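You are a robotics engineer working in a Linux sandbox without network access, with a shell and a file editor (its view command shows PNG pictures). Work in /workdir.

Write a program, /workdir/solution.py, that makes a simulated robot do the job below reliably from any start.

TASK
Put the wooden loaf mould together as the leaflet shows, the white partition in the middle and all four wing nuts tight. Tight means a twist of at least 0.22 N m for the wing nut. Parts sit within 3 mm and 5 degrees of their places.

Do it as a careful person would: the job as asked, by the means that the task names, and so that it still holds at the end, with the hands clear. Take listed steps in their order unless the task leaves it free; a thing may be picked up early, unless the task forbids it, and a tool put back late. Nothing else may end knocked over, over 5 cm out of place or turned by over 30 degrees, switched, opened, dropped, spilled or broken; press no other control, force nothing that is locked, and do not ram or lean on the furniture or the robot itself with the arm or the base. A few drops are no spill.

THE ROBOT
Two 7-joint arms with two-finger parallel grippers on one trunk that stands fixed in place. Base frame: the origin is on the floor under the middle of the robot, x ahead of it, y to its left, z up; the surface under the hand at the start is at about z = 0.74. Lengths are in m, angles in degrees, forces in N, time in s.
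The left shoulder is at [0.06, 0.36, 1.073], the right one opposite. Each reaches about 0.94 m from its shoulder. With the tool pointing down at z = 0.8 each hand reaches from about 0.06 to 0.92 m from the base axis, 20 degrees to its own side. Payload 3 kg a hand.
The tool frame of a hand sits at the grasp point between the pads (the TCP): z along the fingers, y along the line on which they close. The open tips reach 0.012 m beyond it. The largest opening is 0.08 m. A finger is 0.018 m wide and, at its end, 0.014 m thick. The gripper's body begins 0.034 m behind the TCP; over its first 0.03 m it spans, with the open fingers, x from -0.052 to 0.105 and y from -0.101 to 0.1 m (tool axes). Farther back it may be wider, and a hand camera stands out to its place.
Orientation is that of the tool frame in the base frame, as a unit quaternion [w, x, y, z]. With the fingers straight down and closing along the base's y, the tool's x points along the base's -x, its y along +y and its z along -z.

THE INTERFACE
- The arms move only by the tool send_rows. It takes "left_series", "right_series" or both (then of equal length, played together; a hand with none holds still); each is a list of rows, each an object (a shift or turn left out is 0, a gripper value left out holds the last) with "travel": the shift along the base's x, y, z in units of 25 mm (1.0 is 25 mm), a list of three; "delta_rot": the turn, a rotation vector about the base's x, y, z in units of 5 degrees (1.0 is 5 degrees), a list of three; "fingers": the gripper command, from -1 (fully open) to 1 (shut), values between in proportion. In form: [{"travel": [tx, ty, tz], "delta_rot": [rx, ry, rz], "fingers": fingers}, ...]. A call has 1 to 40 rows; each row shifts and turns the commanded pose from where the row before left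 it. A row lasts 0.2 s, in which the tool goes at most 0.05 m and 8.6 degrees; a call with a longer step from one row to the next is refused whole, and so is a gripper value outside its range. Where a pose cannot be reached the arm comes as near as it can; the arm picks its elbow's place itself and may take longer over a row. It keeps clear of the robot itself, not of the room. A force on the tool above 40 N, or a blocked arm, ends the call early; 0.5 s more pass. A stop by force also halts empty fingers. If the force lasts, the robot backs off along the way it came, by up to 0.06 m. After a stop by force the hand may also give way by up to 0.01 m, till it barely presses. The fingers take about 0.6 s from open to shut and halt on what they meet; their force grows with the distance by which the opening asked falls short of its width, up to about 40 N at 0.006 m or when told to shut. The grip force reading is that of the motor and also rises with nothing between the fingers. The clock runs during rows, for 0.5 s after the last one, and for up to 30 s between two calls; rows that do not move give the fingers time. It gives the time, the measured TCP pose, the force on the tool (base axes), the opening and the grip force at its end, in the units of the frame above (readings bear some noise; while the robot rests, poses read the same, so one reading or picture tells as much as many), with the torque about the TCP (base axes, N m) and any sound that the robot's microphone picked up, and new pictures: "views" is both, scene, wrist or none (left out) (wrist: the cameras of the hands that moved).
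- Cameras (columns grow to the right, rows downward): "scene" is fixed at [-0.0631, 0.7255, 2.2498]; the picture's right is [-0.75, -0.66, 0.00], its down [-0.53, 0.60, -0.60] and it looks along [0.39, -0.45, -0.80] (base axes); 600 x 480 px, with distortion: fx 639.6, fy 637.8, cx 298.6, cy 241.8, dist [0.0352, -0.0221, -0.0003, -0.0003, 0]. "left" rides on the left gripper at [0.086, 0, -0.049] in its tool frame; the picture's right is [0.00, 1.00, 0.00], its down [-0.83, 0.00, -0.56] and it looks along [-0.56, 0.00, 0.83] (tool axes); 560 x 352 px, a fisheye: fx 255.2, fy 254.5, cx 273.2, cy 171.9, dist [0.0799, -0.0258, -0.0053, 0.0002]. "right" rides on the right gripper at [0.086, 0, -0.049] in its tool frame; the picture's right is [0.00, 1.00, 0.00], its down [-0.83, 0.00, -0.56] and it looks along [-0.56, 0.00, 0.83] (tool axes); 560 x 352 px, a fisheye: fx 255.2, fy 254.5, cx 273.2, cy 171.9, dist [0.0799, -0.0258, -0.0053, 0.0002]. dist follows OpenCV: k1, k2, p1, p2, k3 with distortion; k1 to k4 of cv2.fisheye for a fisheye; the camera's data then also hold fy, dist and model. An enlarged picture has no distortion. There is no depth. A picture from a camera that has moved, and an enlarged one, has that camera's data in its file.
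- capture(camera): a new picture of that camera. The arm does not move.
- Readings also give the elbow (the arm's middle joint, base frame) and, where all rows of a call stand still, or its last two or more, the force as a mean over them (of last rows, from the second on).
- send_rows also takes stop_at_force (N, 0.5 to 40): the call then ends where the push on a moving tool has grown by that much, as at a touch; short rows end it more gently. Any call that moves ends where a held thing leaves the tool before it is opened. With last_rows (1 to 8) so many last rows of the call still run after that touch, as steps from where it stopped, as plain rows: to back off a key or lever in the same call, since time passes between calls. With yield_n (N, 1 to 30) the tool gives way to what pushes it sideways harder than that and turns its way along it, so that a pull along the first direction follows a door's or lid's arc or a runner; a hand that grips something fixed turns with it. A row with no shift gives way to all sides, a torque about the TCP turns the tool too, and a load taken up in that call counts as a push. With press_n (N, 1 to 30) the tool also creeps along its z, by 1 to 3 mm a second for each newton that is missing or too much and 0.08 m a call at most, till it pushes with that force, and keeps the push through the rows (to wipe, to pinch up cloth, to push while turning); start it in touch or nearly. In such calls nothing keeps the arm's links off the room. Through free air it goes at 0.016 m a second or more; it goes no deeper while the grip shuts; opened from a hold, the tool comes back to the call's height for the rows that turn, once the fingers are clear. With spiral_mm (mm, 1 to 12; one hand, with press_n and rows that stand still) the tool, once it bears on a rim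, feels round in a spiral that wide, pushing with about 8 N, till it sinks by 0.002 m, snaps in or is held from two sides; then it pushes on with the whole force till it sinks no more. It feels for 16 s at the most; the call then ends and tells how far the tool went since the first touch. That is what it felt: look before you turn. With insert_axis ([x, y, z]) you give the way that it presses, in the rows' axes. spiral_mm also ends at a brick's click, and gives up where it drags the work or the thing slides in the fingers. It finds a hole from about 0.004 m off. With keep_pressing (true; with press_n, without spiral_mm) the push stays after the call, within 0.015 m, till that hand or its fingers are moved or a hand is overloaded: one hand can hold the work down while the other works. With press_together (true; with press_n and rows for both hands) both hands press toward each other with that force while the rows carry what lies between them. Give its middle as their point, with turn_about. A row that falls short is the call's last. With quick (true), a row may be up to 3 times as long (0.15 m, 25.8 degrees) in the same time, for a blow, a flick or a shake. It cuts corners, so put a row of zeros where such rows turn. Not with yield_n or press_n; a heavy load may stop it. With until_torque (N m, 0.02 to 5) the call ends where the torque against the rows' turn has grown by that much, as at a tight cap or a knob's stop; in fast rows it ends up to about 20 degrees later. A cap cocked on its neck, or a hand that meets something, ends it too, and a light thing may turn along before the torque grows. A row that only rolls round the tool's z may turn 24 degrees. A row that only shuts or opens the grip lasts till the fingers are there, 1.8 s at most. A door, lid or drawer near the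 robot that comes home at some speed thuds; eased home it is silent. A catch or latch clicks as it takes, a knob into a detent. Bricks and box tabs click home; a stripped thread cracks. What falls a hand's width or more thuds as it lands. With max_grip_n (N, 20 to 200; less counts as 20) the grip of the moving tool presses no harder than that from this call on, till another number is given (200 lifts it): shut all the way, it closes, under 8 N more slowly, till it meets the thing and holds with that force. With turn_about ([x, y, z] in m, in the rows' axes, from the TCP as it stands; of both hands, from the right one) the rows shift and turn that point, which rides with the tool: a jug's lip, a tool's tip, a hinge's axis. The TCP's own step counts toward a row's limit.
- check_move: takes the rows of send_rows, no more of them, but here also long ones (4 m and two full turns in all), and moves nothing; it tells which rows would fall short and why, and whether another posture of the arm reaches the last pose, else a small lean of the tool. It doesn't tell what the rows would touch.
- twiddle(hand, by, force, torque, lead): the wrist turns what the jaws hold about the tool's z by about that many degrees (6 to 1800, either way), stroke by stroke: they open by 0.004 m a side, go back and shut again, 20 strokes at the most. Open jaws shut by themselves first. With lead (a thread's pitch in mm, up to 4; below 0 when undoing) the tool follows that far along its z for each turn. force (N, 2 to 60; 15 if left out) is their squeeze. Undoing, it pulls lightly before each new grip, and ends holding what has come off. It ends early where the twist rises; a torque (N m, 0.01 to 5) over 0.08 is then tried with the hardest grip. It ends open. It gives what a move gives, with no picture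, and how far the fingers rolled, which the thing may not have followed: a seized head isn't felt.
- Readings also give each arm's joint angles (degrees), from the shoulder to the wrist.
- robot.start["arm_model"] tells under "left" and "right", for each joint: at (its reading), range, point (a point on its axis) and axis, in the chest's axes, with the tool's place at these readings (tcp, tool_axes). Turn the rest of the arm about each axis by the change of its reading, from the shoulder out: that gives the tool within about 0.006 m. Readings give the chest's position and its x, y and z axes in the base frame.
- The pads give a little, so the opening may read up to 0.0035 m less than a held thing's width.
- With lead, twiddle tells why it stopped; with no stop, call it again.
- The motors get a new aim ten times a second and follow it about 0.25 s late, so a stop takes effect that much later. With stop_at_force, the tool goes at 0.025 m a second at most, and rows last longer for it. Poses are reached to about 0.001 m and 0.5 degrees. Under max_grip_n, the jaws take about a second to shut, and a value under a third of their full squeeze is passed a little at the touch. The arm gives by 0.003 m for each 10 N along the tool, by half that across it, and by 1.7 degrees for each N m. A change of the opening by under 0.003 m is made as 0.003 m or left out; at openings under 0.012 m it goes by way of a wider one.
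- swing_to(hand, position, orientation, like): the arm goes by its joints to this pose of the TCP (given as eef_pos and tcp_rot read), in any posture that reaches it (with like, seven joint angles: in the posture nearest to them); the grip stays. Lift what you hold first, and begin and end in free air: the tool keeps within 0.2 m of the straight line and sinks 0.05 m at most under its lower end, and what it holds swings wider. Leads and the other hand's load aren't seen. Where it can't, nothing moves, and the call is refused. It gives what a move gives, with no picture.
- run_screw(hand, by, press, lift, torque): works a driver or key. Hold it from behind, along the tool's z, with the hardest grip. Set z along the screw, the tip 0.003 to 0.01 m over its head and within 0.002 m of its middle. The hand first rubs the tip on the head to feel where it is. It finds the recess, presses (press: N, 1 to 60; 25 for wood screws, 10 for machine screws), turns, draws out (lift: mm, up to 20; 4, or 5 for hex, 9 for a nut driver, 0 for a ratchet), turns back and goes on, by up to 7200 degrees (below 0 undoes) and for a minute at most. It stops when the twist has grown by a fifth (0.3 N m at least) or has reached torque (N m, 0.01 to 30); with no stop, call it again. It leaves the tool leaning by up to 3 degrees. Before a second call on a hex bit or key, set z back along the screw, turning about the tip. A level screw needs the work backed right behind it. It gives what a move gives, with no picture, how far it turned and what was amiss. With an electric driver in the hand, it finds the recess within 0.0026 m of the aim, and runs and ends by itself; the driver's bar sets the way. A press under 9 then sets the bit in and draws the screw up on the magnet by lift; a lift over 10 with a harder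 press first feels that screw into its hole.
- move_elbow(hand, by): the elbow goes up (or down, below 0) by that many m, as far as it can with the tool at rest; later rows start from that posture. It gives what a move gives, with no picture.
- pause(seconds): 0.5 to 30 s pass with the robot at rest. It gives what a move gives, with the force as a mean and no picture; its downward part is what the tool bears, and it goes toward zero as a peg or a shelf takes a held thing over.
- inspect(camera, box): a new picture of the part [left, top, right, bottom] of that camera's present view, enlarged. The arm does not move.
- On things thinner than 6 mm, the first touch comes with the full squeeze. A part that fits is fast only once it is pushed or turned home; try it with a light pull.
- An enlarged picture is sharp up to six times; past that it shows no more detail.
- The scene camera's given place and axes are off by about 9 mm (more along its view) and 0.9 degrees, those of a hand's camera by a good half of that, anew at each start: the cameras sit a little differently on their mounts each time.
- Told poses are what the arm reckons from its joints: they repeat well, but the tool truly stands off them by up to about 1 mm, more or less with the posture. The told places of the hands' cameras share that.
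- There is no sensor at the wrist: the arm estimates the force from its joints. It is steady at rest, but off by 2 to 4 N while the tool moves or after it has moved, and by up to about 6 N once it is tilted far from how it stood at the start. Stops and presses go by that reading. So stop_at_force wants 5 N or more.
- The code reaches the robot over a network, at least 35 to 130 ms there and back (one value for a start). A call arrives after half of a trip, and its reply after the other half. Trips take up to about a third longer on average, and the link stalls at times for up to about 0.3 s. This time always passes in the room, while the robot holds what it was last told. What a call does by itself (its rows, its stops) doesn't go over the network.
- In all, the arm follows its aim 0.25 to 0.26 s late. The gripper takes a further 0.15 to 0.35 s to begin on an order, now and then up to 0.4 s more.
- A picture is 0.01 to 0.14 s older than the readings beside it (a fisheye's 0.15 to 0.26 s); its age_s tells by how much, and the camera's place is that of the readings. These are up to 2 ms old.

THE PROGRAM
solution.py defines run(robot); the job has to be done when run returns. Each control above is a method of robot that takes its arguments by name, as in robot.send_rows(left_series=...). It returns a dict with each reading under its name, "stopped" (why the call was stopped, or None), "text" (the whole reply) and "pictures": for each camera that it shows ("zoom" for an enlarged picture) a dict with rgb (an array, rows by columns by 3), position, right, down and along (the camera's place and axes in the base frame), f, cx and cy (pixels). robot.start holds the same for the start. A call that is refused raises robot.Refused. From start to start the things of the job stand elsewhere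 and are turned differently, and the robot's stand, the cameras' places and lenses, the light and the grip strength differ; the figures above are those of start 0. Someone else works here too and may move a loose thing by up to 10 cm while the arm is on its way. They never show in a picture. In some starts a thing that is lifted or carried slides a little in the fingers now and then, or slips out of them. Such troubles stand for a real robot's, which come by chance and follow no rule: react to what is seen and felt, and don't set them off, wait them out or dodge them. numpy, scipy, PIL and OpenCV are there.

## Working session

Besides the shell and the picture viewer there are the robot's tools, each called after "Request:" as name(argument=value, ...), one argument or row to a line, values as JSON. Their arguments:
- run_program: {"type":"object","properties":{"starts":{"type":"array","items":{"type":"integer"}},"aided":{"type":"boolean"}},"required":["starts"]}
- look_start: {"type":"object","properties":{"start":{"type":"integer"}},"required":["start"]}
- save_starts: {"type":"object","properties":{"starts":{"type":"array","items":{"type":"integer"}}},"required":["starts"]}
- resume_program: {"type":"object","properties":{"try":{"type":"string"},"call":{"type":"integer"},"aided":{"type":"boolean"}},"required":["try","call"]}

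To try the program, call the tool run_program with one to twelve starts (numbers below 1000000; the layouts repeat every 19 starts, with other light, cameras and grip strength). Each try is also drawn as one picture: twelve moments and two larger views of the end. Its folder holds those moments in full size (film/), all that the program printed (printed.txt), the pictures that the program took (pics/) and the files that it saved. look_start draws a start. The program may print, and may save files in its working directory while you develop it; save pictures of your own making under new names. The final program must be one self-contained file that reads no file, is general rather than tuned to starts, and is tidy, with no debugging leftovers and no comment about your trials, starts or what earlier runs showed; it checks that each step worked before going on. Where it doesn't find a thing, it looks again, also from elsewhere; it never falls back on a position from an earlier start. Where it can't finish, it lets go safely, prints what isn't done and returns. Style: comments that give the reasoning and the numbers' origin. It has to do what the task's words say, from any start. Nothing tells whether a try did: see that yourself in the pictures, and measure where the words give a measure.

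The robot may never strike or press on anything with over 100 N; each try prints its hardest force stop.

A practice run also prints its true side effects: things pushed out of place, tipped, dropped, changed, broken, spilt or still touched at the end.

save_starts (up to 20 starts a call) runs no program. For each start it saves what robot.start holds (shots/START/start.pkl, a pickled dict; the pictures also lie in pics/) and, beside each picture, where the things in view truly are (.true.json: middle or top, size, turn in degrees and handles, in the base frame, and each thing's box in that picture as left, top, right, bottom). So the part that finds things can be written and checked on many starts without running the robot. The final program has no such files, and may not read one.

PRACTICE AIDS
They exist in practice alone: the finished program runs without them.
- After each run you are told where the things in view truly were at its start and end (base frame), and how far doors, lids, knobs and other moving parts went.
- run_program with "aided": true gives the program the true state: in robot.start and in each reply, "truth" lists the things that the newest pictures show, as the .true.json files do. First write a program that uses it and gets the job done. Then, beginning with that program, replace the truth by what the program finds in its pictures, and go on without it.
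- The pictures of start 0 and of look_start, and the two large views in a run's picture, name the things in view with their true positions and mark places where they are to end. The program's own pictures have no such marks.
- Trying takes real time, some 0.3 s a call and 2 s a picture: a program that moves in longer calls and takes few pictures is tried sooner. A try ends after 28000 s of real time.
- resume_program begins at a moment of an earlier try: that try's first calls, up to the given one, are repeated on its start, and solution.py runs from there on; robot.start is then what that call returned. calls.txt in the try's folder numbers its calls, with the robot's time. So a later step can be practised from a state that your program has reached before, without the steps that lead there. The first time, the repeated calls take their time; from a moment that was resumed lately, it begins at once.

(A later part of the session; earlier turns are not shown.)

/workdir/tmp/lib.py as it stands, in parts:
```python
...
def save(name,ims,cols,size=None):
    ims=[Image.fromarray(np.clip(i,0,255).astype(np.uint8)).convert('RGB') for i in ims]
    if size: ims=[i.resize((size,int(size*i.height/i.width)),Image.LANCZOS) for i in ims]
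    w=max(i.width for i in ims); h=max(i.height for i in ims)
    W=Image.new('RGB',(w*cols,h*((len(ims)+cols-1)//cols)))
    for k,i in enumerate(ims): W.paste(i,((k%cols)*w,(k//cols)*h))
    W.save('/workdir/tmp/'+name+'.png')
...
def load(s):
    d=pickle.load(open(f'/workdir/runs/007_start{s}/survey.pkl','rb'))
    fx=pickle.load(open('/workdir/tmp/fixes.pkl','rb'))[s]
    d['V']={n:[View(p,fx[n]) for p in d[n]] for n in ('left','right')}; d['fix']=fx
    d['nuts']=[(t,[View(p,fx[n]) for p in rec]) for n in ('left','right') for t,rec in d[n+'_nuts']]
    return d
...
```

```bash
cd /workdir; sed -n 1,420p solution.py
```

```text
"""Put the wooden loaf mould together: both sides, both end walls, the partition and four tight wing nuts.

The hand cameras look the table over and calibrate themselves on what they see. Parts are found by fitting
their edges, and are looked at again before each grip and each insertion. Whenever a step doesn't work, the
table is looked over anew, what has fallen is stood up, and the job goes on from what is seen.
Lengths are in m, forces in N, and angles in degrees but for the joints', which are in radians.
"""
from collections import Counter
from itertools import islice, permutations, product

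import cv2
import numpy as np
from scipy.ndimage import maximum_filter
from scipy.optimize import least_squares
from scipy.spatial.transform import Rotation as Rot

cv2.setNumThreads(1)
X, Y, Z = np.eye(3)
DOWN = np.diag([-1.0, 1.0, -1.0])       # fingers straight down, closing along the base's y
CAMERA = np.array([0.086, 0.0, -0.049])  # the hand camera's place in the tool frame
CAMERA_LEAN = 34.2                      # it looks this far off the tool's z, toward the fingers


class Trouble(Exception):
    """A step did not work."""


class Lost(Trouble):
    """A thing is not where it was, so the table has to be looked over again."""


def turn(axis, degrees):
    return Rot.from_rotvec(np.radians(degrees) * unit(np.asarray(axis, float))).as_matrix()


def unit(v):
    return v / (np.linalg.norm(v, axis=-1, keepdims=True) + 1e-12)


def rotvec(R):
    """A rotation as a vector in degrees."""
    return np.degrees(Rot.from_matrix(R).as_rotvec())


def angle(a, b):
    return np.degrees(np.arccos(np.clip(unit(a) @ unit(b), -1, 1)))


def heading(v):
    return np.degrees(np.arctan2(v[1], v[0]))


class Pose:
    """A frame: its origin p and its axes, the columns of R."""
    def __init__(self, p=(0, 0, 0), R=np.eye(3)):
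        self.p, self.R = np.array(p, float), np.array(R, float)

    def __matmul__(self, other):
        return Pose(self.p + self.R @ other.p, self.R @ other.R)

    def __call__(self, points):
        return np.asarray(points) @ self.R.T + self.p

    def inv(self):
        return Pose(-self.R.T @ self.p, self.R.T)

    def moved(self, shift):
        return Pose(self.p + shift, self.R)

    def back(self, way):
        """Drawn back along its own z, as a hand from its grip."""
        return self.moved(-way * self.R[:, 2])

    def turned(self, axis, degrees):
        return Pose(self.p, turn(axis, degrees) @ self.R)

    def toward(self, other, share):
        step = Rot.from_rotvec(np.radians(rotvec(other.R @ self.R.T)) * share).as_matrix()
        return Pose(self.p + share * (other.p - self.p), step @ self.R)

    def gap(self, other):
        """Distance (m) and angle (degrees) to another pose."""
        return np.linalg.norm(other.p - self.p), np.linalg.norm(rotvec(other.R @ self.R.T))


def tilt(pose):
    return angle(pose.R[:, 2], Z)


def flat(x, y, z, yaw):
    return Pose([x, y, z], turn(Z, yaw))


def facing(point, eye):
    """A frame at the point with its z toward the eye."""
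    z = unit(eye - point)
    x = unit(np.cross(Y if abs(z[1]) < 0.9 else X, z))
    return Pose(point, np.array([x, np.cross(z, x), z]).T)


def hand_axes(yaw, lean=0.0):
    """Fingers down, turned by yaw, then leaning so that the camera looks more steeply down."""
    return turn(Z, yaw) @ turn(Y, lean) @ DOWN


MOUNT = turn(Y, -CAMERA_LEAN) @ np.array([Y, -X, Z]).T  # the camera's axes in the tool frame


class View:
    """A hand camera's picture, whole or enlarged, with the camera's pose corrected by the mount's measured error."""
    def __init__(self, pic, fix, tcp, opening):
        self.opening = opening
        self.rgb = np.ascontiguousarray(pic['rgb'])
        self.h, self.w = self.rgb.shape[:2]
        self.f = np.array([pic['f'], pic.get('fy', pic['f'])], float)
        self.c = np.array([pic['cx'], pic['cy']]) - 0.5  # told from the picture's corner, not its first pixel
        self.fisheye, self.k = pic.get('model') == 'fisheye', pic.get('dist')
        # The camera's told place and the told TCP differ by up to 1 mm; moves go by the TCP, so it rules.
        u, _, vt = np.linalg.svd(np.array([pic['right'], pic['down'], pic['along']], float).T)
        self.tool = Pose(tcp, u @ vt @ MOUNT.T)
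        self.blurred = {}
        self.correct(fix)

    def correct(self, fix):
        R = self.tool.R @ MOUNT
        self.p, self.R = self.tool(CAMERA) + R @ fix[:3], R @ Rot.from_rotvec(fix[3:]).as_matrix()
        return self

    def stretch(self, slant):
        """The fisheye's distortion so far (radians) off its axis; the lens circle ends before 1.3."""
        t2, k = np.minimum(slant, 1.3) ** 2, self.k
        return 1 + t2 * (k[0] + t2 * (k[1] + t2 * (k[2] + t2 * k[3])))

    def pixel(self, v):
        """Pixels of points given in the camera's own axes."""
        x, y, z = v[..., 0], v[..., 1], v[..., 2]
        if self.fisheye:
            r = np.hypot(x, y) + 1e-12
            slant = np.arctan2(r, z)
            s = slant * self.stretch(slant) / r
        else:
            s = 1 / np.maximum(z, 1e-4)
        return np.stack([x * s * self.f[0] + self.c[0], y * s * self.f[1] + self.c[1]], -1)

    def project(self, points):
        return self.pixel((np.asarray(points) - self.p) @ self.R)

    def bearing(self, uv):
        """Unit rays of a whole picture's pixels in the camera's own axes."""
        m = (np.asarray(uv, float) - self.c) / self.f
        slant = r = np.linalg.norm(m, axis=-1, keepdims=True) + 1e-12
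        for _ in range(8):
            slant = r / self.stretch(slant)
        return np.concatenate([m / r * np.sin(slant), np.cos(slant)], -1)

    def inside(self, points):
        """Which points lie in the picture, within the lens circle and short of the hand's body."""
        v = (points - self.p) @ self.R
        uv = self.pixel(v)
        ok = (uv > 3).all(-1) & (uv < [self.w - 4, self.h - 4]).all(-1)
        return ok & (unit(v)[..., 2] > 0.47) & (v[..., 1] < 0.72 * v[..., 2])

    def tones(self, blur):
        """Log colours, in which an edge is as strong in shade as in light; blur in px."""
        blur = 0.8 * 2 ** int(np.clip(np.round(np.log2(blur / 0.8)), 0, 3))
        if blur not in self.blurred:
            self.blurred[blur] = cv2.GaussianBlur(np.log(self.rgb + np.float32(20)), (0, 0), blur)
        return self.blurred[blur], blur


def sample(image, uv):
    """An image's values at these pixels, of any array shape."""
    grid = uv.reshape(-1, uv.shape[-2], 2).astype(np.float32)
    values = cv2.remap(image, grid, None, cv2.INTER_LINEAR, borderMode=cv2.BORDER_REPLICATE)
    return values.reshape(uv.shape[:-1] + image.shape[2:])


class Boxes:
    """A body as boxes, each given by its low and high corner, to keep things clear of each other."""
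    def __init__(self, *corners):
        corners = np.reshape(np.array(corners, float), (-1, 2, 3))
        self.middle, self.half = corners.mean(1), np.abs(corners[:, 1] - corners[:, 0]) / 2
        self.axes = np.tile(np.eye(3), (len(corners), 1, 1))  # as rows

    def at(self, pose):
        moved = Boxes()
        moved.middle, moved.half, moved.axes = pose(self.middle), self.half, self.axes @ pose.R.T
        return moved

    def widened(self, by):
        """Upright boxes, made wider to all sides but no higher."""
        wide = self.at(Pose())
        wide.half = self.half + [by, by, 0]
        return wide

    def __add__(self, other):
        both = Boxes()
        both.middle, both.half, both.axes = (np.concatenate([getattr(self, name), getattr(other, name)])
                                             for name in ('middle', 'half', 'axes'))
        return both

    def __iter__(self):
        for middle, half, axes in zip(self.middle, self.half, self.axes):
            yield Boxes([-half, half]).at(Pose(middle, axes.T))

    def gap(self, other, far=0.03):
        """The least gap to another body, up to far and below 0 if they overlap: by separating axes."""
        spans = [np.einsum('nij,ni->nj', np.abs(body.axes), body.half) for body in (self, other)]
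        apart = other.middle - self.middle[:, None]
        i, j = np.nonzero((np.abs(apart) - spans[0][:, None] - spans[1]).max(2) < far)
        a, b = self.axes[i], other.axes[j]
        ways = np.concatenate([a, b, unit(np.cross(a[:, :, None], b[:, None]).reshape(-1, 9, 3) + 1e-9)], 1)
        reach = sum(np.abs(ways @ axes.transpose(0, 2, 1)) @ half[..., None]
                    for axes, half in ((a, self.half[i]), (b, other.half[j])))
        return float((np.abs(ways @ apart[i, j][..., None]) - reach).max(1).min(initial=far))


def rod(a, b, radius):
    """A box round the line from a to b."""
    return Boxes([(-radius,) * 3, (radius, radius, np.linalg.norm(b - a) + radius)]).at(facing(a, b))


def bulk(things):
    return sum((thing.body for thing in things), Boxes())


def finger_corners(opening):
    """Both fingers in the tool frame: the pad, the slanting shank, the root."""
    return [np.sort([[-x, s * (opening / 2 + y0), z0], [x, s * (opening / 2 + y1), z1]], 0) for s in (-1, 1)
            for x, y0, y1, z0, z1 in ((0.009, 0, 0.014, -0.007, 0.0124), (0.009, 0.007, 0.02, -0.016, -0.007),
                                      (0.011, 0.011, 0.027, -0.04, -0.016))]


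# The gripper's body, rounded toward the fingers, the wrist's last link and the camera.
HAND = (Boxes([(-0.04, -0.101, -0.045), (0.04, 0.101, -0.034)], [(-0.052, -0.101, -0.13), (0.052, 0.101, -0.045)],
              [(-0.05, -0.05, -0.3), (0.05, 0.05, -0.13)])
        + Boxes([(-0.03, -0.011, -0.06), (0.03, 0.03, 0.002)]).at(Pose(CAMERA, MOUNT)))


class Shape:
    """A thing as the edges that it shows and the convex solids that hide them."""
    def __init__(self, spacing, *corners):
        self.spacing, self.cones, self.solids = spacing, [], []
        self.body = Boxes(*corners)
        self.marks = np.zeros((0, 4, 3))  # point, tangent and the normals of the two faces that meet

    def edge(self, a, b, face, other=None, spacing=None):
        a, b = np.array(a, float), np.array(b, float)
        n = max(1, int(round(np.linalg.norm(b - a) / (spacing or self.spacing))))
        rest = [unit(b - a), face, face if other is None else other]
        self.marks = np.r_[self.marks, [[a + (b - a) * (i + 0.5) / n, *rest] for i in range(n)]]

    def ring(self, centre, radius, face, rim=False, n=16):
        """A level circle: a hole's mouth, or with rim a round body's edge."""
        for a in np.arange(n) * 2 * np.pi / n:
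            out = np.array([np.cos(a), np.sin(a), 0])
            self.marks = np.r_[self.marks, [[centre + radius * out, np.cross(Z, out), face, out if rim else face]]]

    def solid(self, normals, points):
        normals = unit(np.array(normals, float))
        self.solids.append((normals, (normals * points).sum(1)))

    def block(self, low, high):
        self.solid([X, Y, Z, -X, -Y, -Z], np.array([high] * 3 + [low] * 3, float))

    def box(self, low, high, skip=()):
        """A box with its twelve edges, less those between the pairs of faces in skip."""
        ends = np.array([low, high], float)
        for j, k in ((1, 2), (2, 0), (0, 1)):
            for u in (0, 1):
                for v in (0, 1):
                    if {'-+'[u] + 'xyz'[j], '-+'[v] + 'xyz'[k]} not in skip:
                        line = ends.copy()
                        line[:, j], line[:, k] = ends[u, j], ends[v, k]
                        self.edge(*line, np.eye(3)[j] * (2 * u - 1), np.eye(3)[k] * (2 * v - 1))
        self.block(low, high)

    def add(self, other, pose):
        """Take in another shape that stands upright at this pose."""
        self.marks = np.r_[self.marks, other.marks @ pose.R.T + np.outer([1, 0, 0, 0], pose.p)]
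        self.cones += [(pose(foot), *sizes) for foot, *sizes in other.cones]
        self.solids += [(n @ pose.R.T, offsets + n @ pose.R.T @ pose.p) for n, offsets in other.solids]
        self.body += other.body.at(pose)

    def hides(self, points, eye, margin):
        """Which points the solids, grown by margin, hide from the eye (all in the shape's frame)."""
        hidden = np.zeros(len(points), bool)
        for normals, offsets in self.solids:
            out, rate = points @ normals.T - offsets - margin, (eye - points) @ normals.T
            at = -out / np.where(np.abs(rate) < 1e-9, 1e-9, rate)
            enter = np.where(rate <= -1e-9, at, 0).max(1, initial=0)
            hidden |= enter < np.where(rate > -1e-9, at, 1).min(1, initial=1)
        return hidden

    def seen_from(self, eye):
        """Points and tangents of the edges that show from there, outlines of round parts included."""
        points, tangents, face, other = self.marks.transpose(1, 0, 2)
        sight = unit(eye - points)
        keep = ((face * sight).sum(1) > 0.03) | ((other * sight).sum(1) > 0.03)
        points, tangents = [points[keep]], [tangents[keep]]
        for foot, r0, height, r1, n in self.cones:
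            d = eye - foot
            cosine = (r0 + (r1 - r0) * d[2] / height) / (np.hypot(d[0], d[1]) + 1e-9)
            if abs(cosine) < 0.95:
                for side in (-1, 1):
                    a = np.arctan2(d[1], d[0]) + side * np.arccos(cosine)
                    out = np.array([np.cos(a), np.sin(a), 0])
                    run = (r1 - r0) * out + height * Z
                    points.append(foot + r0 * out + np.outer((np.arange(n) + 0.5) / n, run))
                    tangents.append(np.tile(unit(run), (n, 1)))
        points, tangents = np.concatenate(points), np.concatenate(tangents)
        keep = ~self.hides(points, eye, -0.0002) & (np.abs((tangents * unit(eye - points)).sum(1)) < 0.96)
        return points[keep], tangents[keep]


def finger_shape(opening):
    shape = Shape(0.002)
    for low, high in finger_corners(opening):
        shape.block(low, high)
    return shape


def in_the_open(view, points, others=(), fingers=True):
    """Which points the view shows, past the fingers and the other (shape, pose) pairs."""
    ok = view.inside(points)
    screens = list(others) + ([(finger_shape(view.opening), view.tool)] if fingers else [])
    for shape, pose in screens:
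        back = pose.inv()
        ok &= ~shape.hides(back(points), back(view.p), 0.0006)
    return ok


def find_edges(view, points, tangents, reach):
    """Look across each expected edge, reach (m) either way, for a step in colour.

    Gives the found pixel, the edge's normal there, metres per pixel and the step's strength (0 to 1).
    """
    uv = view.project(points)
    along = unit(view.project(points + 1e-4 * tangents) - uv)
    across = along[:, ::-1] * [1, -1]
    scale = np.linalg.norm(points - view.p, axis=1) / view.f[0]
    step = np.maximum(reach / scale / 8, 0.3)
    tones, blur = view.tones(np.median(step) * 0.9)
    offsets = np.arange(-10, 11)[:, None, None] * step[:, None, None, None] * across[:, None, None]
    spread = np.array([-1.5, 0, 1.5])[:, None] * blur * along[:, None, None]
    profile = sample(tones, uv[:, None, None] + offsets + spread).mean(2)
    rise = np.linalg.norm(profile[:, 2:] - profile[:, :-2], axis=2) / (2 * step[:, None]) * blur
    low, mid, high = rise[:, :-2], rise[:, 1:-1], rise[:, 2:]
    strength = mid ** 2 / (mid ** 2 + 0.04 ** 2) * ((mid >= low) & (mid > high))  # grain gives about 0.01
    k = (strength * mid ** 0.25 * np.exp(-(np.arange(-8, 9) / 8) ** 2)).argmax(1)
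    low, mid, high, strength = (a[np.arange(len(k)), k] for a in (low, mid, high, strength))
    peak = (k - 8 + np.clip((low - high) / (2 * (low - 2 * mid + high) - 1e-9), -0.5, 0.5)) * step
    return uv + peak[:, None] * across, across, scale, strength


def edge_sightings(shape, pose, views, reach, others=(), fingers=True):
    sightings = []
    for view in views:
        points, tangents = shape.seen_from(pose.inv()(view.p))
        keep = in_the_open(view, pose(points), others, fingers)
        if keep.sum() > 3:
            found = find_edges(view, pose(points[keep]), tangents[keep] @ pose.R.T, reach)
            sightings.append((view, points[keep], *found))
    return sightings


def edge_misses(sightings, pose):
    """How far (m) each expected edge lies off the found one."""
    return np.concatenate([((view.project(pose(points)) - uv) * across).sum(1) * scale
                           for view, points, uv, across, scale, _ in sightings])


def nudged(pose, change):
    return Pose(pose.p + change[:3], cv2.Rodrigues(np.array(change[3:], float))[0] @ pose.R)


def fit(shape, pose, views, reaches, slack, others=(), axes=np.eye(3)):
    """Draw the shape's edges onto those in the views, looking less far each round.

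    slack: how far the pose may well be off, in m along and degrees about the axes.
    Gives the pose, the share of its edges that were found in place, and their number.
    """
    axes = np.kron(np.eye(2), axes)
    stiff = axes @ np.diag(np.r_[slack[:3], np.radians(slack[3:])] ** -2.0) @ axes.T
    prior = pose
    for reach in reaches:
        sightings = edge_sightings(shape, pose, views, reach, others)
        if not sightings:
            return pose, 0.0, 0
        scale, strength = (np.concatenate([s[i] for s in sightings]) for i in (4, 5))
        noise = np.maximum(0.3 * reach, 0.6 * scale)
        miss = edge_misses(sightings, pose)
        J = np.array([edge_misses(sightings, nudged(pose, e * 1e-5)) - miss for e in np.eye(6)]).T / 1e-5
        off = np.r_[pose.p - prior.p, np.radians(rotvec(pose.R @ prior.R.T))]
        change = np.zeros(6)
        for _ in range(4):
            # Neighbouring points on an edge share their errors, so each counts as a third.
            weight = strength / (1 + ((miss + J @ change) / noise) ** 2) ** 2 / noise ** 2 / 3
            change = -np.linalg.solve(J.T @ (J * weight[:, None]) + stiff, J.T @ (weight * miss) + stiff @ off)
        pose = nudged(pose, change)
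    agree = strength * np.exp(-((miss + J @ change) / (1.5 * noise)) ** 2)
    return pose, float(agree.mean()), len(agree)


# The parts, as measured in enlarged pictures (m). Each frame lies in the middle of the part's foot.
TABLE, BOARD, BASE_TOP, STUD_TOP = 0.74, 0.746, 0.757, 0.832
HEIGHT, SIDE_HALF, WALL_HALF = 0.066, np.array([0.135, 0.012]), np.array([0.045, 0.005])
BASE_HALF, BOARD_HALF = np.array([0.145, 0.07]), np.array([0.155, 0.11])
SIDE_TOP = BASE_TOP + HEIGHT
STUD_X, STUD_Y, GROOVE_X = 0.118, 0.052, 0.096
STUDS = np.array([[x * STUD_X, y * STUD_Y, STUD_TOP - TABLE] for y in (-1, 1) for x in (-1, 1)])
FOOT = [{'-z', face} for face in ('-x', '+x', '-y', '+y')]  # a box's lowest edges, which are lost in its shadow


def base_shape():
    """The base's plank and its four M6 studs."""
    plank = [*-BASE_HALF, 0], [*BASE_HALF, BASE_TOP - TABLE]
    shape = Shape(0.008, plank, *[(top * [1, 1, 0] - 0.003 * (X + Y), top + 0.003 * (X + Y)) for top in STUDS])
    shape.box(*plank)
    for x, y, z in STUDS:
```

Request:
run_program(
  starts=[20900,32551,44200,55848,67496,79145,90793,102442,114091,125739,137388,149022],
)

```text
start 20900: the program ran to its end; ended at 1662 s after 883 calls; force stops 0; side effects: none; picture: runs/041_start20900/film.png
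truly, at the start (base frame, m): studded base board middle [0.628, -0.056, 0.786], turned -35.0 degrees; grooved side middle [0.619, 0.203, 0.779], turned -7.0 degrees; end wall middle [0.671, 0.299, 0.779], turned -97.0 degrees; grooved side middle [0.64, -0.276, 0.779], turned -6.0 degrees; end wall middle [0.671, -0.357, 0.779], turned -96.0 degrees; loaf partition middle [0.663, -0.427, 0.779], turned -96.0 degrees; wing nut middle [0.751, 0.263, 0.752], turned 167.0 degrees; wing nut middle [0.664, 0.386, 0.749], turned -172.0 degrees; wing nut middle [0.495, -0.311, 0.752], turned -62.0 degrees; wing nut middle [0.741, -0.371, 0.752], turned -90.0 degrees; right mould parts board middle [0.632, -0.348, 0.749], turned -96.0 degrees; left mould parts board middle [0.627, 0.274, 0.749], turned -97.0 degrees
truly, at the end (base frame, m): studded base board middle [0.613, -0.055, 0.786], turned -35.0 degrees; grooved side middle [0.642, -0.012, 0.79], turned 145.0 degrees; end wall middle [0.532, -0.001, 0.79], turned 145.0 degrees; grooved side middle [0.581, -0.098, 0.79], turned -35.0 degrees; end wall middle [0.69, -0.109, 0.79], turned -35.0 degrees; loaf partition middle [0.611, -0.055, 0.79], turned -35.0 degrees; wing nut middle [0.546, 0.055, 0.833], turned 58.0 degrees; wing nut middle [0.486, -0.031, 0.833], turned 148.0 degrees; wing nut middle [0.679, -0.166, 0.833], turned -38.0 degrees; wing nut middle [0.739, -0.08, 0.833], turned -47.0 degrees
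the mould is put together

start 32551: the program ran to its end; ended at 1765 s after 1012 calls; force stops 0; side effects: none; picture: runs/041_start32551/film.png
truly, at the start (base frame, m): studded base board middle [0.521, -0.084, 0.786], turned 3.0 degrees; grooved side middle [0.447, 0.201, 0.779], turned -97.0 degrees; end wall middle [0.546, 0.231, 0.779], turned -101.0 degrees; grooved side middle [0.48, -0.268, 0.779], turned -6.0 degrees; end wall middle [0.511, -0.349, 0.779], turned -96.0 degrees; loaf partition middle [0.504, -0.418, 0.779], turned -96.0 degrees; wing nut middle [0.583, 0.191, 0.752], turned 23.0 degrees; wing nut middle [0.639, 0.266, 0.752], turned -80.0 degrees; wing nut middle [0.388, -0.308, 0.752], turned -6.0 degrees; wing nut middle [0.405, -0.43, 0.752], turned -98.0 degrees; right mould parts board middle [0.472, -0.339, 0.749], turned -96.0 degrees; loaf mould leaflet middle [0.801, 0.065, 0.873], turned -94.0 degrees; left mould parts board middle [0.501, 0.21, 0.749], turned -101.0 degrees
truly, at the end (base frame, m): studded base board middle [0.478, -0.084, 0.786], turned 1.0 degrees; grooved side middle [0.477, -0.031, 0.79], turned -179.0 degrees; end wall middle [0.382, -0.083, 0.79], turned -179.0 degrees; grooved side middle [0.478, -0.136, 0.79], turned 1.0 degrees; end wall middle [0.573, -0.084, 0.79], turned -180.0 degrees; loaf partition middle [0.477, -0.084, 0.79], turned -180.0 degrees; wing nut middle [0.36, -0.033, 0.833], turned -21.0 degrees; wing nut middle [0.596, -0.03, 0.833], turned 72.0 degrees; wing nut middle [0.361, -0.137, 0.833], turned 157.0 degrees; wing nut middle [0.597, -0.134, 0.833], turned -152.0 degrees; right mould parts board middle [0.472, -0.339, 0.749], turned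 -96.0 degrees
the nut slipped out of the fingers; looking again
the nut slipped out of the fingers; looking again
the mould is put together

start 44200: the program ran to its end; ended at 1915 s after 1062 calls; force stops 0; side effects: none; picture: runs/041_start44200/film.png
truly, at the start (base frame, m): studded base board middle [0.673, -0.068, 0.786], turned -141.0 degrees; grooved side middle [0.605, 0.179, 0.779], turned -169.0 degrees; end wall middle [0.678, 0.26, 0.779], turned -83.0 degrees; grooved side middle [0.663, -0.298, 0.779], turned 0.0 degrees; end wall middle [0.703, -0.375, 0.779], turned -90.0 degrees; loaf partition middle [0.702, -0.445, 0.779], turned -90.0 degrees; wing nut middle [0.478, 0.217, 0.748], turned -81.0 degrees; wing nut middle [0.475, 0.262, 0.748], turned -8.0 degrees; wing nut middle [0.512, -0.39, 0.752], turned 50.0 degrees; wing nut middle [0.7, -0.485, 0.75], turned 46.0 degrees; left mould parts board middle [0.642, 0.226, 0.749], turned -83.0 degrees; right mould parts board middle [0.663, -0.37, 0.749], turned -90.0 degrees; loaf mould leaflet middle [0.955, 0.015, 0.873], turned -93.0 degrees
truly, at the end (base frame, m): studded base board middle [0.632, -0.062, 0.786], turned -142.0 degrees; grooved side middle [0.599, -0.022, 0.79], turned -142.0 degrees; end wall middle [0.706, -0.003, 0.79], turned -142.0 degrees; grooved side middle [0.663, -0.103, 0.79], turned 38.0 degrees; end wall middle [0.556, -0.122, 0.79], turned 38.0 degrees; loaf partition middle [0.631, -0.062, 0.79], turned -142.0 degrees; wing nut middle [0.508, -0.095, 0.833], turned -61.0 degrees; wing nut middle [0.693, 0.052, 0.833], turned 113.0 degrees; wing nut middle [0.572, -0.176, 0.833], turned -57.0 degrees; wing nut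 middle [0.757, -0.03, 0.833], turned -145.0 degrees
the mould is put together

start 55848: the program ran to its end; ended at 1633 s after 954 calls; force stops 0; side effects: none; picture: runs/041_start55848/film.png
truly, at the start (base frame, m): studded base board middle [0.683, 0.004, 0.786], turned -33.0 degrees; grooved side middle [0.688, 0.236, 0.779], turned -169.0 degrees; end wall middle [0.686, 0.311, 0.779], turned -91.0 degrees; grooved side middle [0.653, -0.222, 0.779], turned -4.0 degrees; end wall middle [0.688, -0.301, 0.779], turned -94.0 degrees; loaf partition middle [0.684, -0.371, 0.779], turned -94.0 degrees; wing nut middle [0.504, 0.26, 0.752], turned -173.0 degrees; wing nut middle [0.633, 0.367, 0.752], turned 97.0 degrees; wing nut middle [0.512, -0.28, 0.752], turned -157.0 degrees; wing nut middle [0.587, -0.388, 0.752], turned -92.0 degrees; right mould parts board middle [0.649, -0.294, 0.749], turned -94.0 degrees; left mould parts board middle [0.646, 0.281, 0.749], turned -91.0 degrees
truly, at the end (base frame, m): studded base board middle [0.644, -0.013, 0.786], turned -34.0 degrees; grooved side middle [0.672, 0.031, 0.79], turned 146.0 degrees; end wall middle [0.562, 0.04, 0.79], turned 146.0 degrees; grooved side middle [0.614, -0.056, 0.79], turned -34.0 degrees; end wall middle [0.722, -0.067, 0.79], turned 146.0 degrees; loaf partition middle [0.643, -0.012, 0.79], turned 146.0 degrees; wing nut middle [0.517, 0.009, 0.833], turned 137.0 degrees; wing nut middle [0.575, 0.096, 0.833], turned -34.0 degrees; wing nut middle [0.771, -0.035, 0.833], turned 147.0 degrees; wing nut middle [0.714, -0.121, 0.833], turned -143.0 degrees
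the mould is put together

start 67496: the program ran to its end; ended at 2323 s after 1391 calls; force stops 1, the hardest at 40 N; side effects: none; picture: runs/041_start67496/film.png
truly, at the start (base frame, m): studded base board middle [0.571, 0.087, 0.786], turned 80.0 degrees; grooved side middle [0.495, 0.32, 0.779], turned -2.0 degrees; end wall middle [0.538, 0.421, 0.779], turned -92.0 degrees; grooved side middle [0.51, -0.166, 0.779], turned -8.0 degrees; end wall middle [0.539, -0.248, 0.779], turned -98.0 degrees; loaf partition middle [0.529, -0.317, 0.779], turned -98.0 degrees; wing nut middle [0.421, 0.24, 0.746], turned 104.0 degrees; wing nut middle [0.428, 0.516, 0.746], turned 52.0 degrees; wing nut middle [0.633, -0.244, 0.752], turned 161.0 degrees; wing nut middle [0.428, -0.321, 0.752], turned -38.0 degrees; right mould parts board middle [0.5, -0.238, 0.749], turned -98.0 degrees; left mould parts board middle [0.497, 0.392, 0.749], turned -92.0 degrees; loaf mould leaflet middle [0.832, 0.192, 0.873], turned -76.0 degrees
truly, at the end (base frame, m): studded base board middle [0.559, 0.089, 0.786], turned 80.0 degrees; grooved side middle [0.609, 0.079, 0.79], turned 80.0 degrees; end wall middle [0.576, 0.183, 0.79], turned 80.0 degrees; grooved side middle [0.507, 0.098, 0.79], turned -100.0 degrees; end wall middle [0.542, -0.006, 0.79], turned 80.0 degrees; loaf partition middle [0.558, 0.088, 0.79], turned -101.0 degrees; wing nut middle [0.529, 0.214, 0.833], turned -107.0 degrees; wing nut middle [0.631, 0.196, 0.833], turned 95.0 degrees; wing nut middle [0.589, -0.037, 0.833], turned 105.0 degrees; wing nut middle [0.487, -0.018, 0.833], turned -105.0 degrees; left mould parts board middle [0.497, 0.393, 0.749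], turned -92.0 degrees
the end wall has slid in the fingers; looking again
the end wall has slid in the fingers; looking again
the nut slipped out of the fingers; looking again
the nut slipped out of the fingers; looking again
the nut slipped out of the fingers; looking again
the mould is put together

start 79145: the program ran to its end; ended at 1592 s after 868 calls; force stops 0; side effects: none; picture: runs/041_start79145/film.png
truly, at the start (base frame, m): studded base board middle [0.622, -0.049, 0.786], turned 89.0 degrees; grooved side middle [0.463, 0.139, 0.779], turned -113.0 degrees; end wall middle [0.615, 0.29, 0.779], turned -90.0 degrees; grooved side middle [0.602, -0.286, 0.779], turned -13.0 degrees; end wall middle [0.624, -0.37, 0.779], turned -103.0 degrees; loaf partition middle [0.609, -0.438, 0.779], turned -103.0 degrees; wing nut middle [0.707, 0.279, 0.752], turned 21.0 degrees; wing nut middle [0.703, 0.329, 0.752], turned 153.0 degrees; wing nut middle [0.455, -0.161, 0.746], turned -19.0 degrees; wing nut middle [0.533, -0.377, 0.752], turned 30.0 degrees; left mould parts board middle [0.574, 0.26, 0.749], turned -90.0 degrees; right mould parts board middle [0.586, -0.356, 0.749], turned -103.0 degrees
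truly, at the end (base frame, m): studded base board middle [0.622, -0.049, 0.786], turned 88.0 degrees; grooved side middle [0.569, -0.049, 0.79], turned -92.0 degrees; end wall middle [0.624, 0.046, 0.79], turned -92.0 degrees; grooved side middle [0.674, -0.052, 0.79], turned 88.0 degrees; end wall middle [0.618, -0.146, 0.79], turned 88.0 degrees; loaf partition middle [0.622, -0.051, 0.79], turned -92.0 degrees; wing nut middle [0.677, 0.067, 0.833], turned 174.0 degrees; wing nut middle [0.573, 0.07, 0.833], turned 85.0 degrees; wing nut middle [0.567, -0.166, 0.833], turned 133.0 degrees; wing nut middle [0.671, -0.169, 0.833], turned -3.0 degrees
the nut slipped out of the fingers; looking again
the mould is put together

start 90793: the program ran to its end; ended at 1885 s after 1088 calls; force stops 0; side effects: none; picture: runs/041_start90793/film.png
truly, at the start (base frame, m): studded base board middle [0.613, 0.072, 0.786], turned -96.0 degrees; grooved side middle [0.589, 0.258, 0.779], turned -3.0 degrees; end wall middle [0.58, 0.394, 0.779], turned -88.0 degrees; grooved side middle [0.512, -0.2, 0.779], turned -178.0 degrees; end wall middle [0.588, -0.248, 0.779], turned -85.0 degrees; loaf partition middle [0.594, -0.318, 0.779], turned -85.0 degrees; wing nut middle [0.583, 0.353, 0.752], turned -24.0 degrees; wing nut middle [0.381, 0.462, 0.748], turned 85.0 degrees; wing nut middle [0.407, -0.309, 0.752], turned 99.0 degrees; wing nut middle [0.689, -0.314, 0.752], turned 36.0 degrees; left mould parts board middle [0.54, 0.363, 0.749], turned -88.0 degrees; right mould parts board middle [0.548, -0.247, 0.749], turned -85.0 degrees
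truly, at the end (base frame, m): studded base board middle [0.611, 0.071, 0.786], turned -96.0 degrees; grooved side middle [0.662, 0.065, 0.79], turned 84.0 degrees; end wall middle [0.619, 0.166, 0.79], turned -96.0 degrees; grooved side middle [0.558, 0.076, 0.79], turned -96.0 degrees; end wall middle [0.6, -0.026, 0.79], turned 84.0 degrees; loaf partition middle [0.61, 0.07, 0.79], turned 84.0 degrees; wing nut middle [0.674, 0.183, 0.833], turned 157.0 degrees; wing nut middle [0.571, 0.194, 0.833], turned 65.0 degrees; wing nut middle [0.547, -0.041, 0.833], turned 74.0 degrees; wing nut middle [0.65, -0.052, 0.833], turned 76.0 degrees; left mould parts board middle [0.54, 0.364, 0.749], turned -88.0 degrees
the nut slipped out of the fingers; looking again
the nut slipped out of the fingers; looking again
the mould is put together

start 102442: the program ran to its end; ended at 1536 s after 858 calls; force stops 0; side effects: none; picture: runs/041_start102442/film.png
truly, at the start (base frame, m): studded base board middle [0.678, 0.002, 0.786], turned -10.0 degrees; grooved side middle [0.604, 0.239, 0.779], turned 176.0 degrees; end wall middle [0.725, 0.356, 0.779], turned -96.0 degrees; grooved side middle [0.615, -0.192, 0.779], turned 5.0 degrees; end wall middle [0.662, -0.265, 0.779], turned -85.0 degrees; loaf partition middle [0.668, -0.335, 0.779], turned -85.0 degrees; wing nut middle [0.637, 0.385, 0.752], turned 58.0 degrees; wing nut middle [0.786, 0.39, 0.752], turned 133.0 degrees; wing nut middle [0.509, -0.292, 0.752], turned 82.0 degrees; wing nut middle [0.523, -0.337, 0.756], turned -10.0 degrees; right mould parts board middle [0.621, -0.264, 0.749], turned -85.0 degrees; left mould parts board middle [0.682, 0.33, 0.749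], turned -96.0 degrees
truly, at the end (base frame, m): studded base board middle [0.639, 0.006, 0.786], turned -11.0 degrees; grooved side middle [0.648, 0.058, 0.79], turned 169.0 degrees; end wall middle [0.544, 0.026, 0.79], turned -11.0 degrees; grooved side middle [0.628, -0.045, 0.79], turned -11.0 degrees; end wall middle [0.732, -0.011, 0.79], turned -11.0 degrees; loaf partition middle [0.638, 0.007, 0.79], turned -11.0 degrees; wing nut middle [0.533, 0.08, 0.833], turned -100.0 degrees; wing nut middle [0.765, 0.034, 0.833], turned -108.0 degrees; wing nut middle [0.513, -0.022, 0.833], turned -104.0 degrees; wing nut middle [0.745, -0.068, 0.833], turned -16.0 degrees
the mould is put together

start 114091: the program ran to its end; ended at 2142 s after 1217 calls; force stops 0; side effects: none; picture: runs/041_start114091/film.png
truly, at the start (base frame, m): studded base board middle [0.53, 0.145, 0.786], turned 14.0 degrees; grooved side middle [0.491, 0.34, 0.779], turned -168.0 degrees; end wall middle [0.56, 0.445, 0.779], turned -81.0 degrees; grooved side middle [0.504, -0.122, 0.779], turned 11.0 degrees; end wall middle [0.508, -0.198, 0.779], turned -81.0 degrees; loaf partition middle [0.519, -0.267, 0.779], turned -81.0 degrees; wing nut middle [0.366, 0.374, 0.746], turned 158.0 degrees; wing nut middle [0.469, 0.432, 0.752], turned -28.0 degrees; wing nut middle [0.347, -0.246, 0.752], turned 15.0 degrees; wing nut middle [0.385, -0.314, 0.752], turned -155.0 degrees; right mould parts board middle [0.468, -0.199, 0.749], turned -81.0 degrees; left mould parts board middle [0.525, 0.409, 0.749], turned -81.0 degrees; loaf mould leaflet middle [0.848, 0.067, 0.873], turned -88.0 degrees
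truly, at the end (base frame, m): studded base board middle [0.528, 0.146, 0.786], turned 13.0 degrees; grooved side middle [0.515, 0.197, 0.79], turned -167.0 degrees; end wall middle [0.62, 0.169, 0.79], turned 14.0 degrees; grooved side middle [0.539, 0.096, 0.79], turned 13.0 degrees; end wall middle [0.434, 0.123, 0.79], turned -167.0 degrees; loaf partition middle [0.527, 0.146, 0.79], turned 14.0 degrees; wing nut middle [0.401, 0.169, 0.833], turned 174.0 degrees; wing nut middle [0.631, 0.223, 0.833], turned -88.0 degrees; wing nut middle [0.425, 0.068, 0.833], turned 177.0 degrees; left mould parts board middle [0.525, 0.409, 0.749], turned -81.0 degrees
the partition slipped out of the fingers; looking again
the nut slipped out of the fingers; looking again
the nut slipped out of the fingers; looking again
the mould is put together

start 125739: the program ran to its end; ended at 2355 s after 1393 calls; force stops 0; side effects: none; picture: runs/041_start125739/film.png
truly, at the start (base frame, m): studded base board middle [0.68, 0.014, 0.786], turned 173.0 degrees; grooved side middle [0.685, 0.323, 0.779], turned 23.0 degrees; end wall middle [0.682, 0.432, 0.779], turned -67.0 degrees; grooved side middle [0.661, -0.175, 0.779], turned -8.0 degrees; end wall middle [0.69, -0.257, 0.779], turned -98.0 degrees; loaf partition middle [0.68, -0.326, 0.779], turned -98.0 degrees; wing nut middle [0.562, 0.343, 0.756], turned 13.0 degrees; wing nut middle [0.764, 0.463, 0.752], turned 3.0 degrees; wing nut middle [0.534, -0.206, 0.752], turned -118.0 degrees; wing nut middle [0.539, -0.334, 0.752], turned -9.0 degrees; left mould parts board middle [0.657, 0.389, 0.749], turned -67.0 degrees; right mould parts board middle [0.651, -0.246, 0.749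], turned -98.0 degrees
truly, at the end (base frame, m): studded base board middle [0.652, 0.025, 0.786], turned 174.0 degrees; grooved side middle [0.657, 0.077, 0.79], turned 174.0 degrees; end wall middle [0.747, 0.016, 0.79], turned 174.0 degrees; grooved side middle [0.646, -0.027, 0.79], turned -6.0 degrees; end wall middle [0.556, 0.034, 0.79], turned -6.0 degrees; loaf partition middle [0.651, 0.025, 0.79], turned 174.0 degrees; wing nut middle [0.54, 0.089, 0.833], turned -13.0 degrees; wing nut middle [0.775, 0.065, 0.833], turned -149.0 degrees; wing nut middle [0.764, -0.039, 0.833], turned -15.0 degrees; wing nut middle [0.53, -0.014, 0.833], turned -102.0 degrees
the end wall slipped out of the fingers; looking again
the nut slipped out of the fingers; looking again
the nut slipped out of the fingers; looking again
the nut slipped out of the fingers; looking again
the nut slipped out of the fingers; looking again
a nut is not where it seemed to be; looking again
the mould is put together

start 137388: the program ran to its end; ended at 1551 s after 840 calls; force stops 0; side effects: none; picture: runs/041_start137388/film.png
truly, at the start (base frame, m): studded base board middle [0.608, 0.086, 0.786], turned 86.0 degrees; grooved side middle [0.582, 0.359, 0.779], turned 179.0 degrees; end wall middle [0.523, 0.439, 0.779], turned -89.0 degrees; grooved side middle [0.461, -0.13, 0.779], turned 5.0 degrees; end wall middle [0.507, -0.203, 0.779], turned -85.0 degrees; loaf partition middle [0.512, -0.273, 0.779], turned -85.0 degrees; wing nut middle [0.372, 0.299, 0.751], turned 22.0 degrees; wing nut middle [0.377, 0.499, 0.752], turned 145.0 degrees; wing nut middle [0.361, -0.205, 0.756], turned 10.0 degrees; wing nut middle [0.367,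 -0.259, 0.752], turned 18.0 degrees; left mould parts board middle [0.483, 0.409, 0.749], turned -89.0 degrees; loaf mould leaflet middle [0.835, 0.009, 0.873], turned -92.0 degrees; right mould parts board middle [0.467, -0.201, 0.749], turned -85.0 degrees
truly, at the end (base frame, m): studded base board middle [0.592, 0.085, 0.786], turned 86.0 degrees; grooved side middle [0.539, 0.088, 0.79], turned -94.0 degrees; end wall middle [0.599, 0.18, 0.79], turned 86.0 degrees; grooved side middle [0.644, 0.081, 0.79], turned 86.0 degrees; end wall middle [0.585, -0.011, 0.79], turned -94.0 degrees; loaf partition middle [0.591, 0.084, 0.79], turned -94.0 degrees; wing nut middle [0.548, 0.207, 0.833], turned -106.0 degrees; wing nut middle [0.652, 0.199, 0.833], turned -108.0 degrees; wing nut middle [0.532, -0.029, 0.833], turned -12.0 degrees; wing nut middle [0.636, -0.036, 0.833], turned -115.0 degrees; left mould parts board middle [0.484, 0.408, 0.749], turned -89.0 degrees
the mould is put together

start 149022: the program ran to its end; ended at 1981 s after 1119 calls; force stops 0; side effects: none; picture: runs/041_start149022/film.png
truly, at the start (base frame, m): studded base board middle [0.698, 0.058, 0.786], turned -86.0 degrees; grooved side middle [0.725, 0.422, 0.779], turned 177.0 degrees; end wall middle [0.7, 0.386, 0.779], turned -93.0 degrees; grooved side middle [0.671, -0.162, 0.779], turned -3.0 degrees; end wall middle [0.706, -0.242, 0.779], turned -93.0 degrees; loaf partition middle [0.702, -0.311, 0.779], turned -93.0 degrees; wing nut middle [0.541, 0.396, 0.752], turned 176.0 degrees; wing nut middle [0.736, 0.473, 0.746], turned -98.0 degrees; wing nut middle [0.507, -0.138, 0.747], turned -78.0 degrees; wing nut middle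 [0.617, -0.254, 0.752], turned 151.0 degrees; left mould parts board middle [0.659, 0.359, 0.749], turned -93.0 degrees; right mould parts board middle [0.666, -0.234, 0.749], turned -93.0 degrees
truly, at the end (base frame, m): studded base board middle [0.698, 0.057, 0.786], turned -86.0 degrees; grooved side middle [0.75, 0.06, 0.79], turned 94.0 degrees; end wall middle [0.691, 0.152, 0.79], turned 94.0 degrees; grooved side middle [0.646, 0.053, 0.79], turned -86.0 degrees; end wall middle [0.703, -0.039, 0.79], turned 94.0 degrees; loaf partition middle [0.698, 0.056, 0.79], turned 94.0 degrees; wing nut middle [0.638, 0.172, 0.833], turned 130.0 degrees; wing nut middle [0.742, 0.178, 0.833], turned 94.0 degrees; wing nut middle [0.654, -0.064, 0.833], turned 79.0 degrees; wing nut middle [0.758, -0.057, 0.833], turned 73.0 degrees
the nut slipped out of the fingers; looking again
the mould is put together
```

View /workdir/runs/041_start114091/film.png

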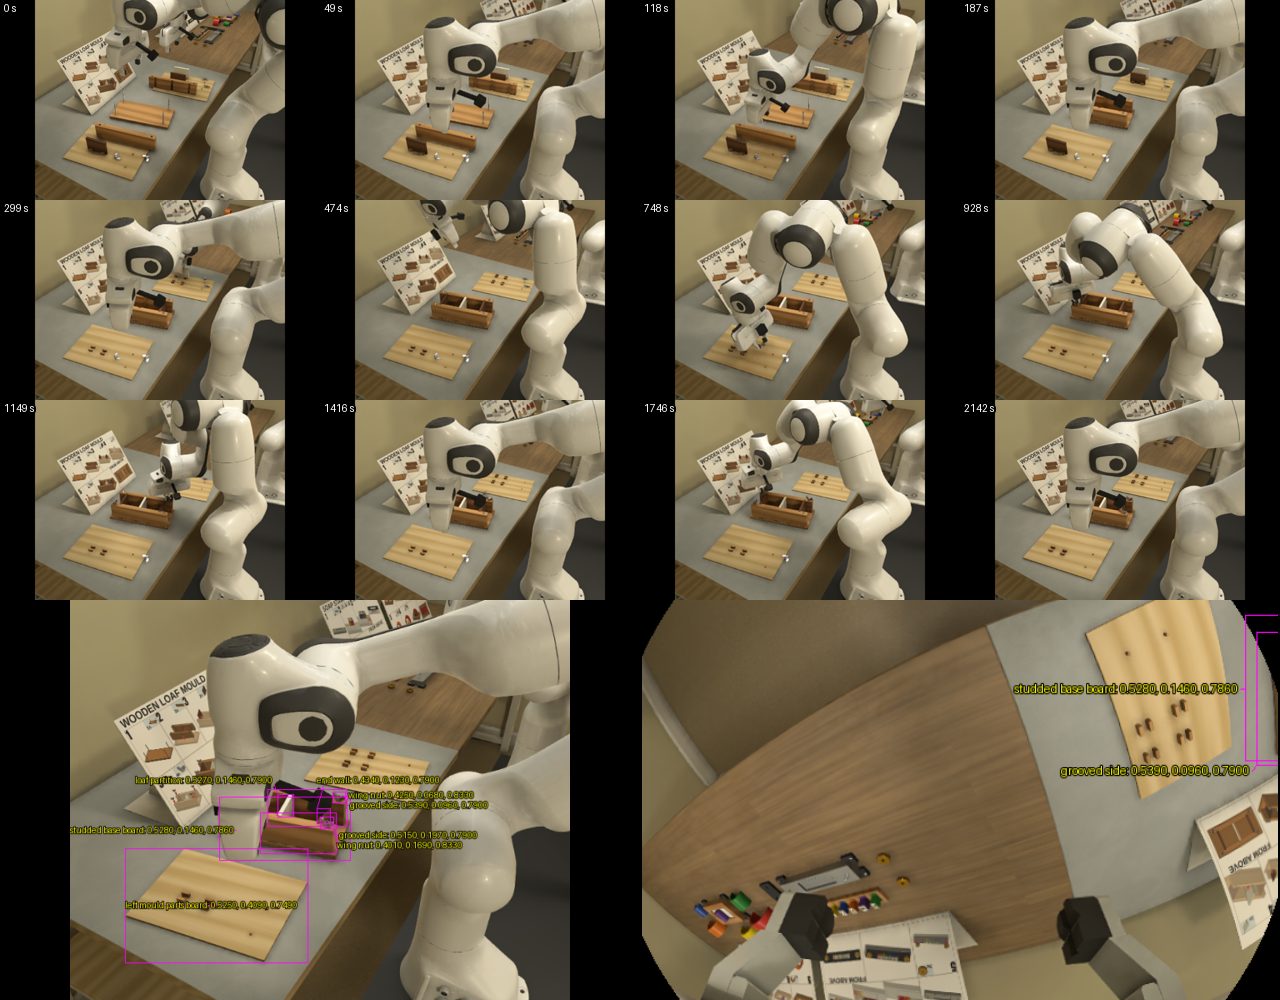

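```bash
cd /workdir; ls runs/041_start114091 runs/041_start114091/film; ls runs/041_start114091/pics | tail -12; cat runs/041_start114091/printed.txt; tail -8 runs/041_start114091/calls.txt | cut -c1-250; grep -n -i "40 N\|force" runs/041_start67496/calls.txt | grep -v stop_at_force | head -5 | cut -c1-300
```

```text
runs/041_start114091:
calls.txt
film
film.png
pics
printed.txt
solution.py

runs/041_start114091/film:
00_0s.png
01_49s.png
02_118s.png
03_187s.png
04_299s.png
05_474s.png
06_748s.png
07_928s.png
08_1149s.png
09_1416s.png
10_1746s.png
11_2142s.png
955_zoom.json
955_zoom.png
966_left.json
966_left.png
973_zoom.json
973_zoom.png
987_zoom.json
987_zoom.png
990_zoom.json
990_zoom.png
993_zoom.json
993_zoom.png
the partition slipped out of the fingers; looking again
the nut slipped out of the fingers; looking again
the nut slipped out of the fingers; looking again
the mould is put together
1210 2130.5 s send_rows
1211 2131.7 s pause
1212 2132.8 s pause
1213 2133.6 s send_rows
1214 2135.0 s send_rows
1215 2136.2 s send_rows
1216 2137.8 s send_rows
1217 2141.9 s send_rows
```

```bash
cd /workdir; ls runs/041_start114091/pics/*.png | sed 's/.*\///' | sort -n | tail -22 | tr '\n' ' '; python - <<'E'
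from PIL import Image
import glob,os,json
fs=sorted(glob.glob('runs/041_start114091/pics/*_left.png')+glob.glob('runs/041_start114091/pics/*_right.png'),key=lambda f:int(os.path.basename(f).split('_')[0]))
for f in fs[-24:]:
    j=json.load(open(f[:-4]+'.json')); print(os.path.basename(f), [round(x,2) for x in j['position']])
E
```

```text
952_zoom.png 955_zoom.png 966_left.png 973_zoom.png 987_zoom.png 990_zoom.png 993_zoom.png 1095_zoom.png 1098_zoom.png 1101_zoom.png 1120_zoom.png 1123_zoom.png 1127_zoom.png 1137_zoom.png 1148_zoom.png 1151_zoom.png 1154_zoom.png 1165_left.png 1171_zoom.png 1186_zoom.png 1189_zoom.png 1192_zoom.png 435_right.png [0.6, -0.47, 1.17]
439_right.png [0.66, -0.25, 1.2]
443_right.png [0.58, -0.2, 1.09]
447_right.png [0.58, -0.08, 1.18]
451_right.png [0.42, -0.06, 1.15]
532_left.png [0.62, 0.38, 0.92]
699_left.png [0.31, 0.03, 0.93]
850_left.png [0.42, 0.39, 1.17]
854_left.png [0.62, 0.39, 1.16]
858_left.png [0.6, 0.5, 1.17]
862_left.png [0.66, 0.28, 1.2]
866_left.png [0.58, 0.23, 1.09]
870_left.png [0.58, 0.11, 1.18]
874_left.png [0.42, 0.09, 1.15]
881_right.png [0.42, -0.39, 1.17]
885_right.png [0.62, -0.38, 1.16]
889_right.png [0.6, -0.49, 1.17]
893_right.png [0.66, -0.27, 1.2]
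897_right.png [0.58, -0.22, 1.09]
901_right.png [0.58, -0.1, 1.18]
905_right.png [0.42, -0.09, 1.15]
930_left.png [0.72, 0.08, 0.93]
966_left.png [0.72, -0.02, 0.93]
1165_left.png [0.33, 0.31, 0.92]
```

```bash
cd /workdir; python - <<'E'
from PIL import Image
d='runs/041_start114091/'
fs=['pics/987_zoom.png','pics/990_zoom.png','pics/993_zoom.png','pics/1165_left.png','film/09_1416s.png','film/10_1746s.png']
ims=[Image.open(d+f).convert('RGB') for f in fs]
print([i.size for i in ims])
W=Image.new('RGB',(1500,900))
for k,i in enumerate(ims):
    if k>=4: i=i.crop((int(i.width*.25),int(i.height*.3),int(i.width*.7),int(i.height*.75)))
    s=min(500/i.width,450/i.height); W.paste(i.resize((int(i.width*s),int(i.height*s)),Image.LANCZOS),(k%3*500,k//3*450))
W.save('tmp/a.png')
E
```

```text
[(560, 560), (560, 560), (560, 560), (560, 352), (640, 400), (640, 400)]
```

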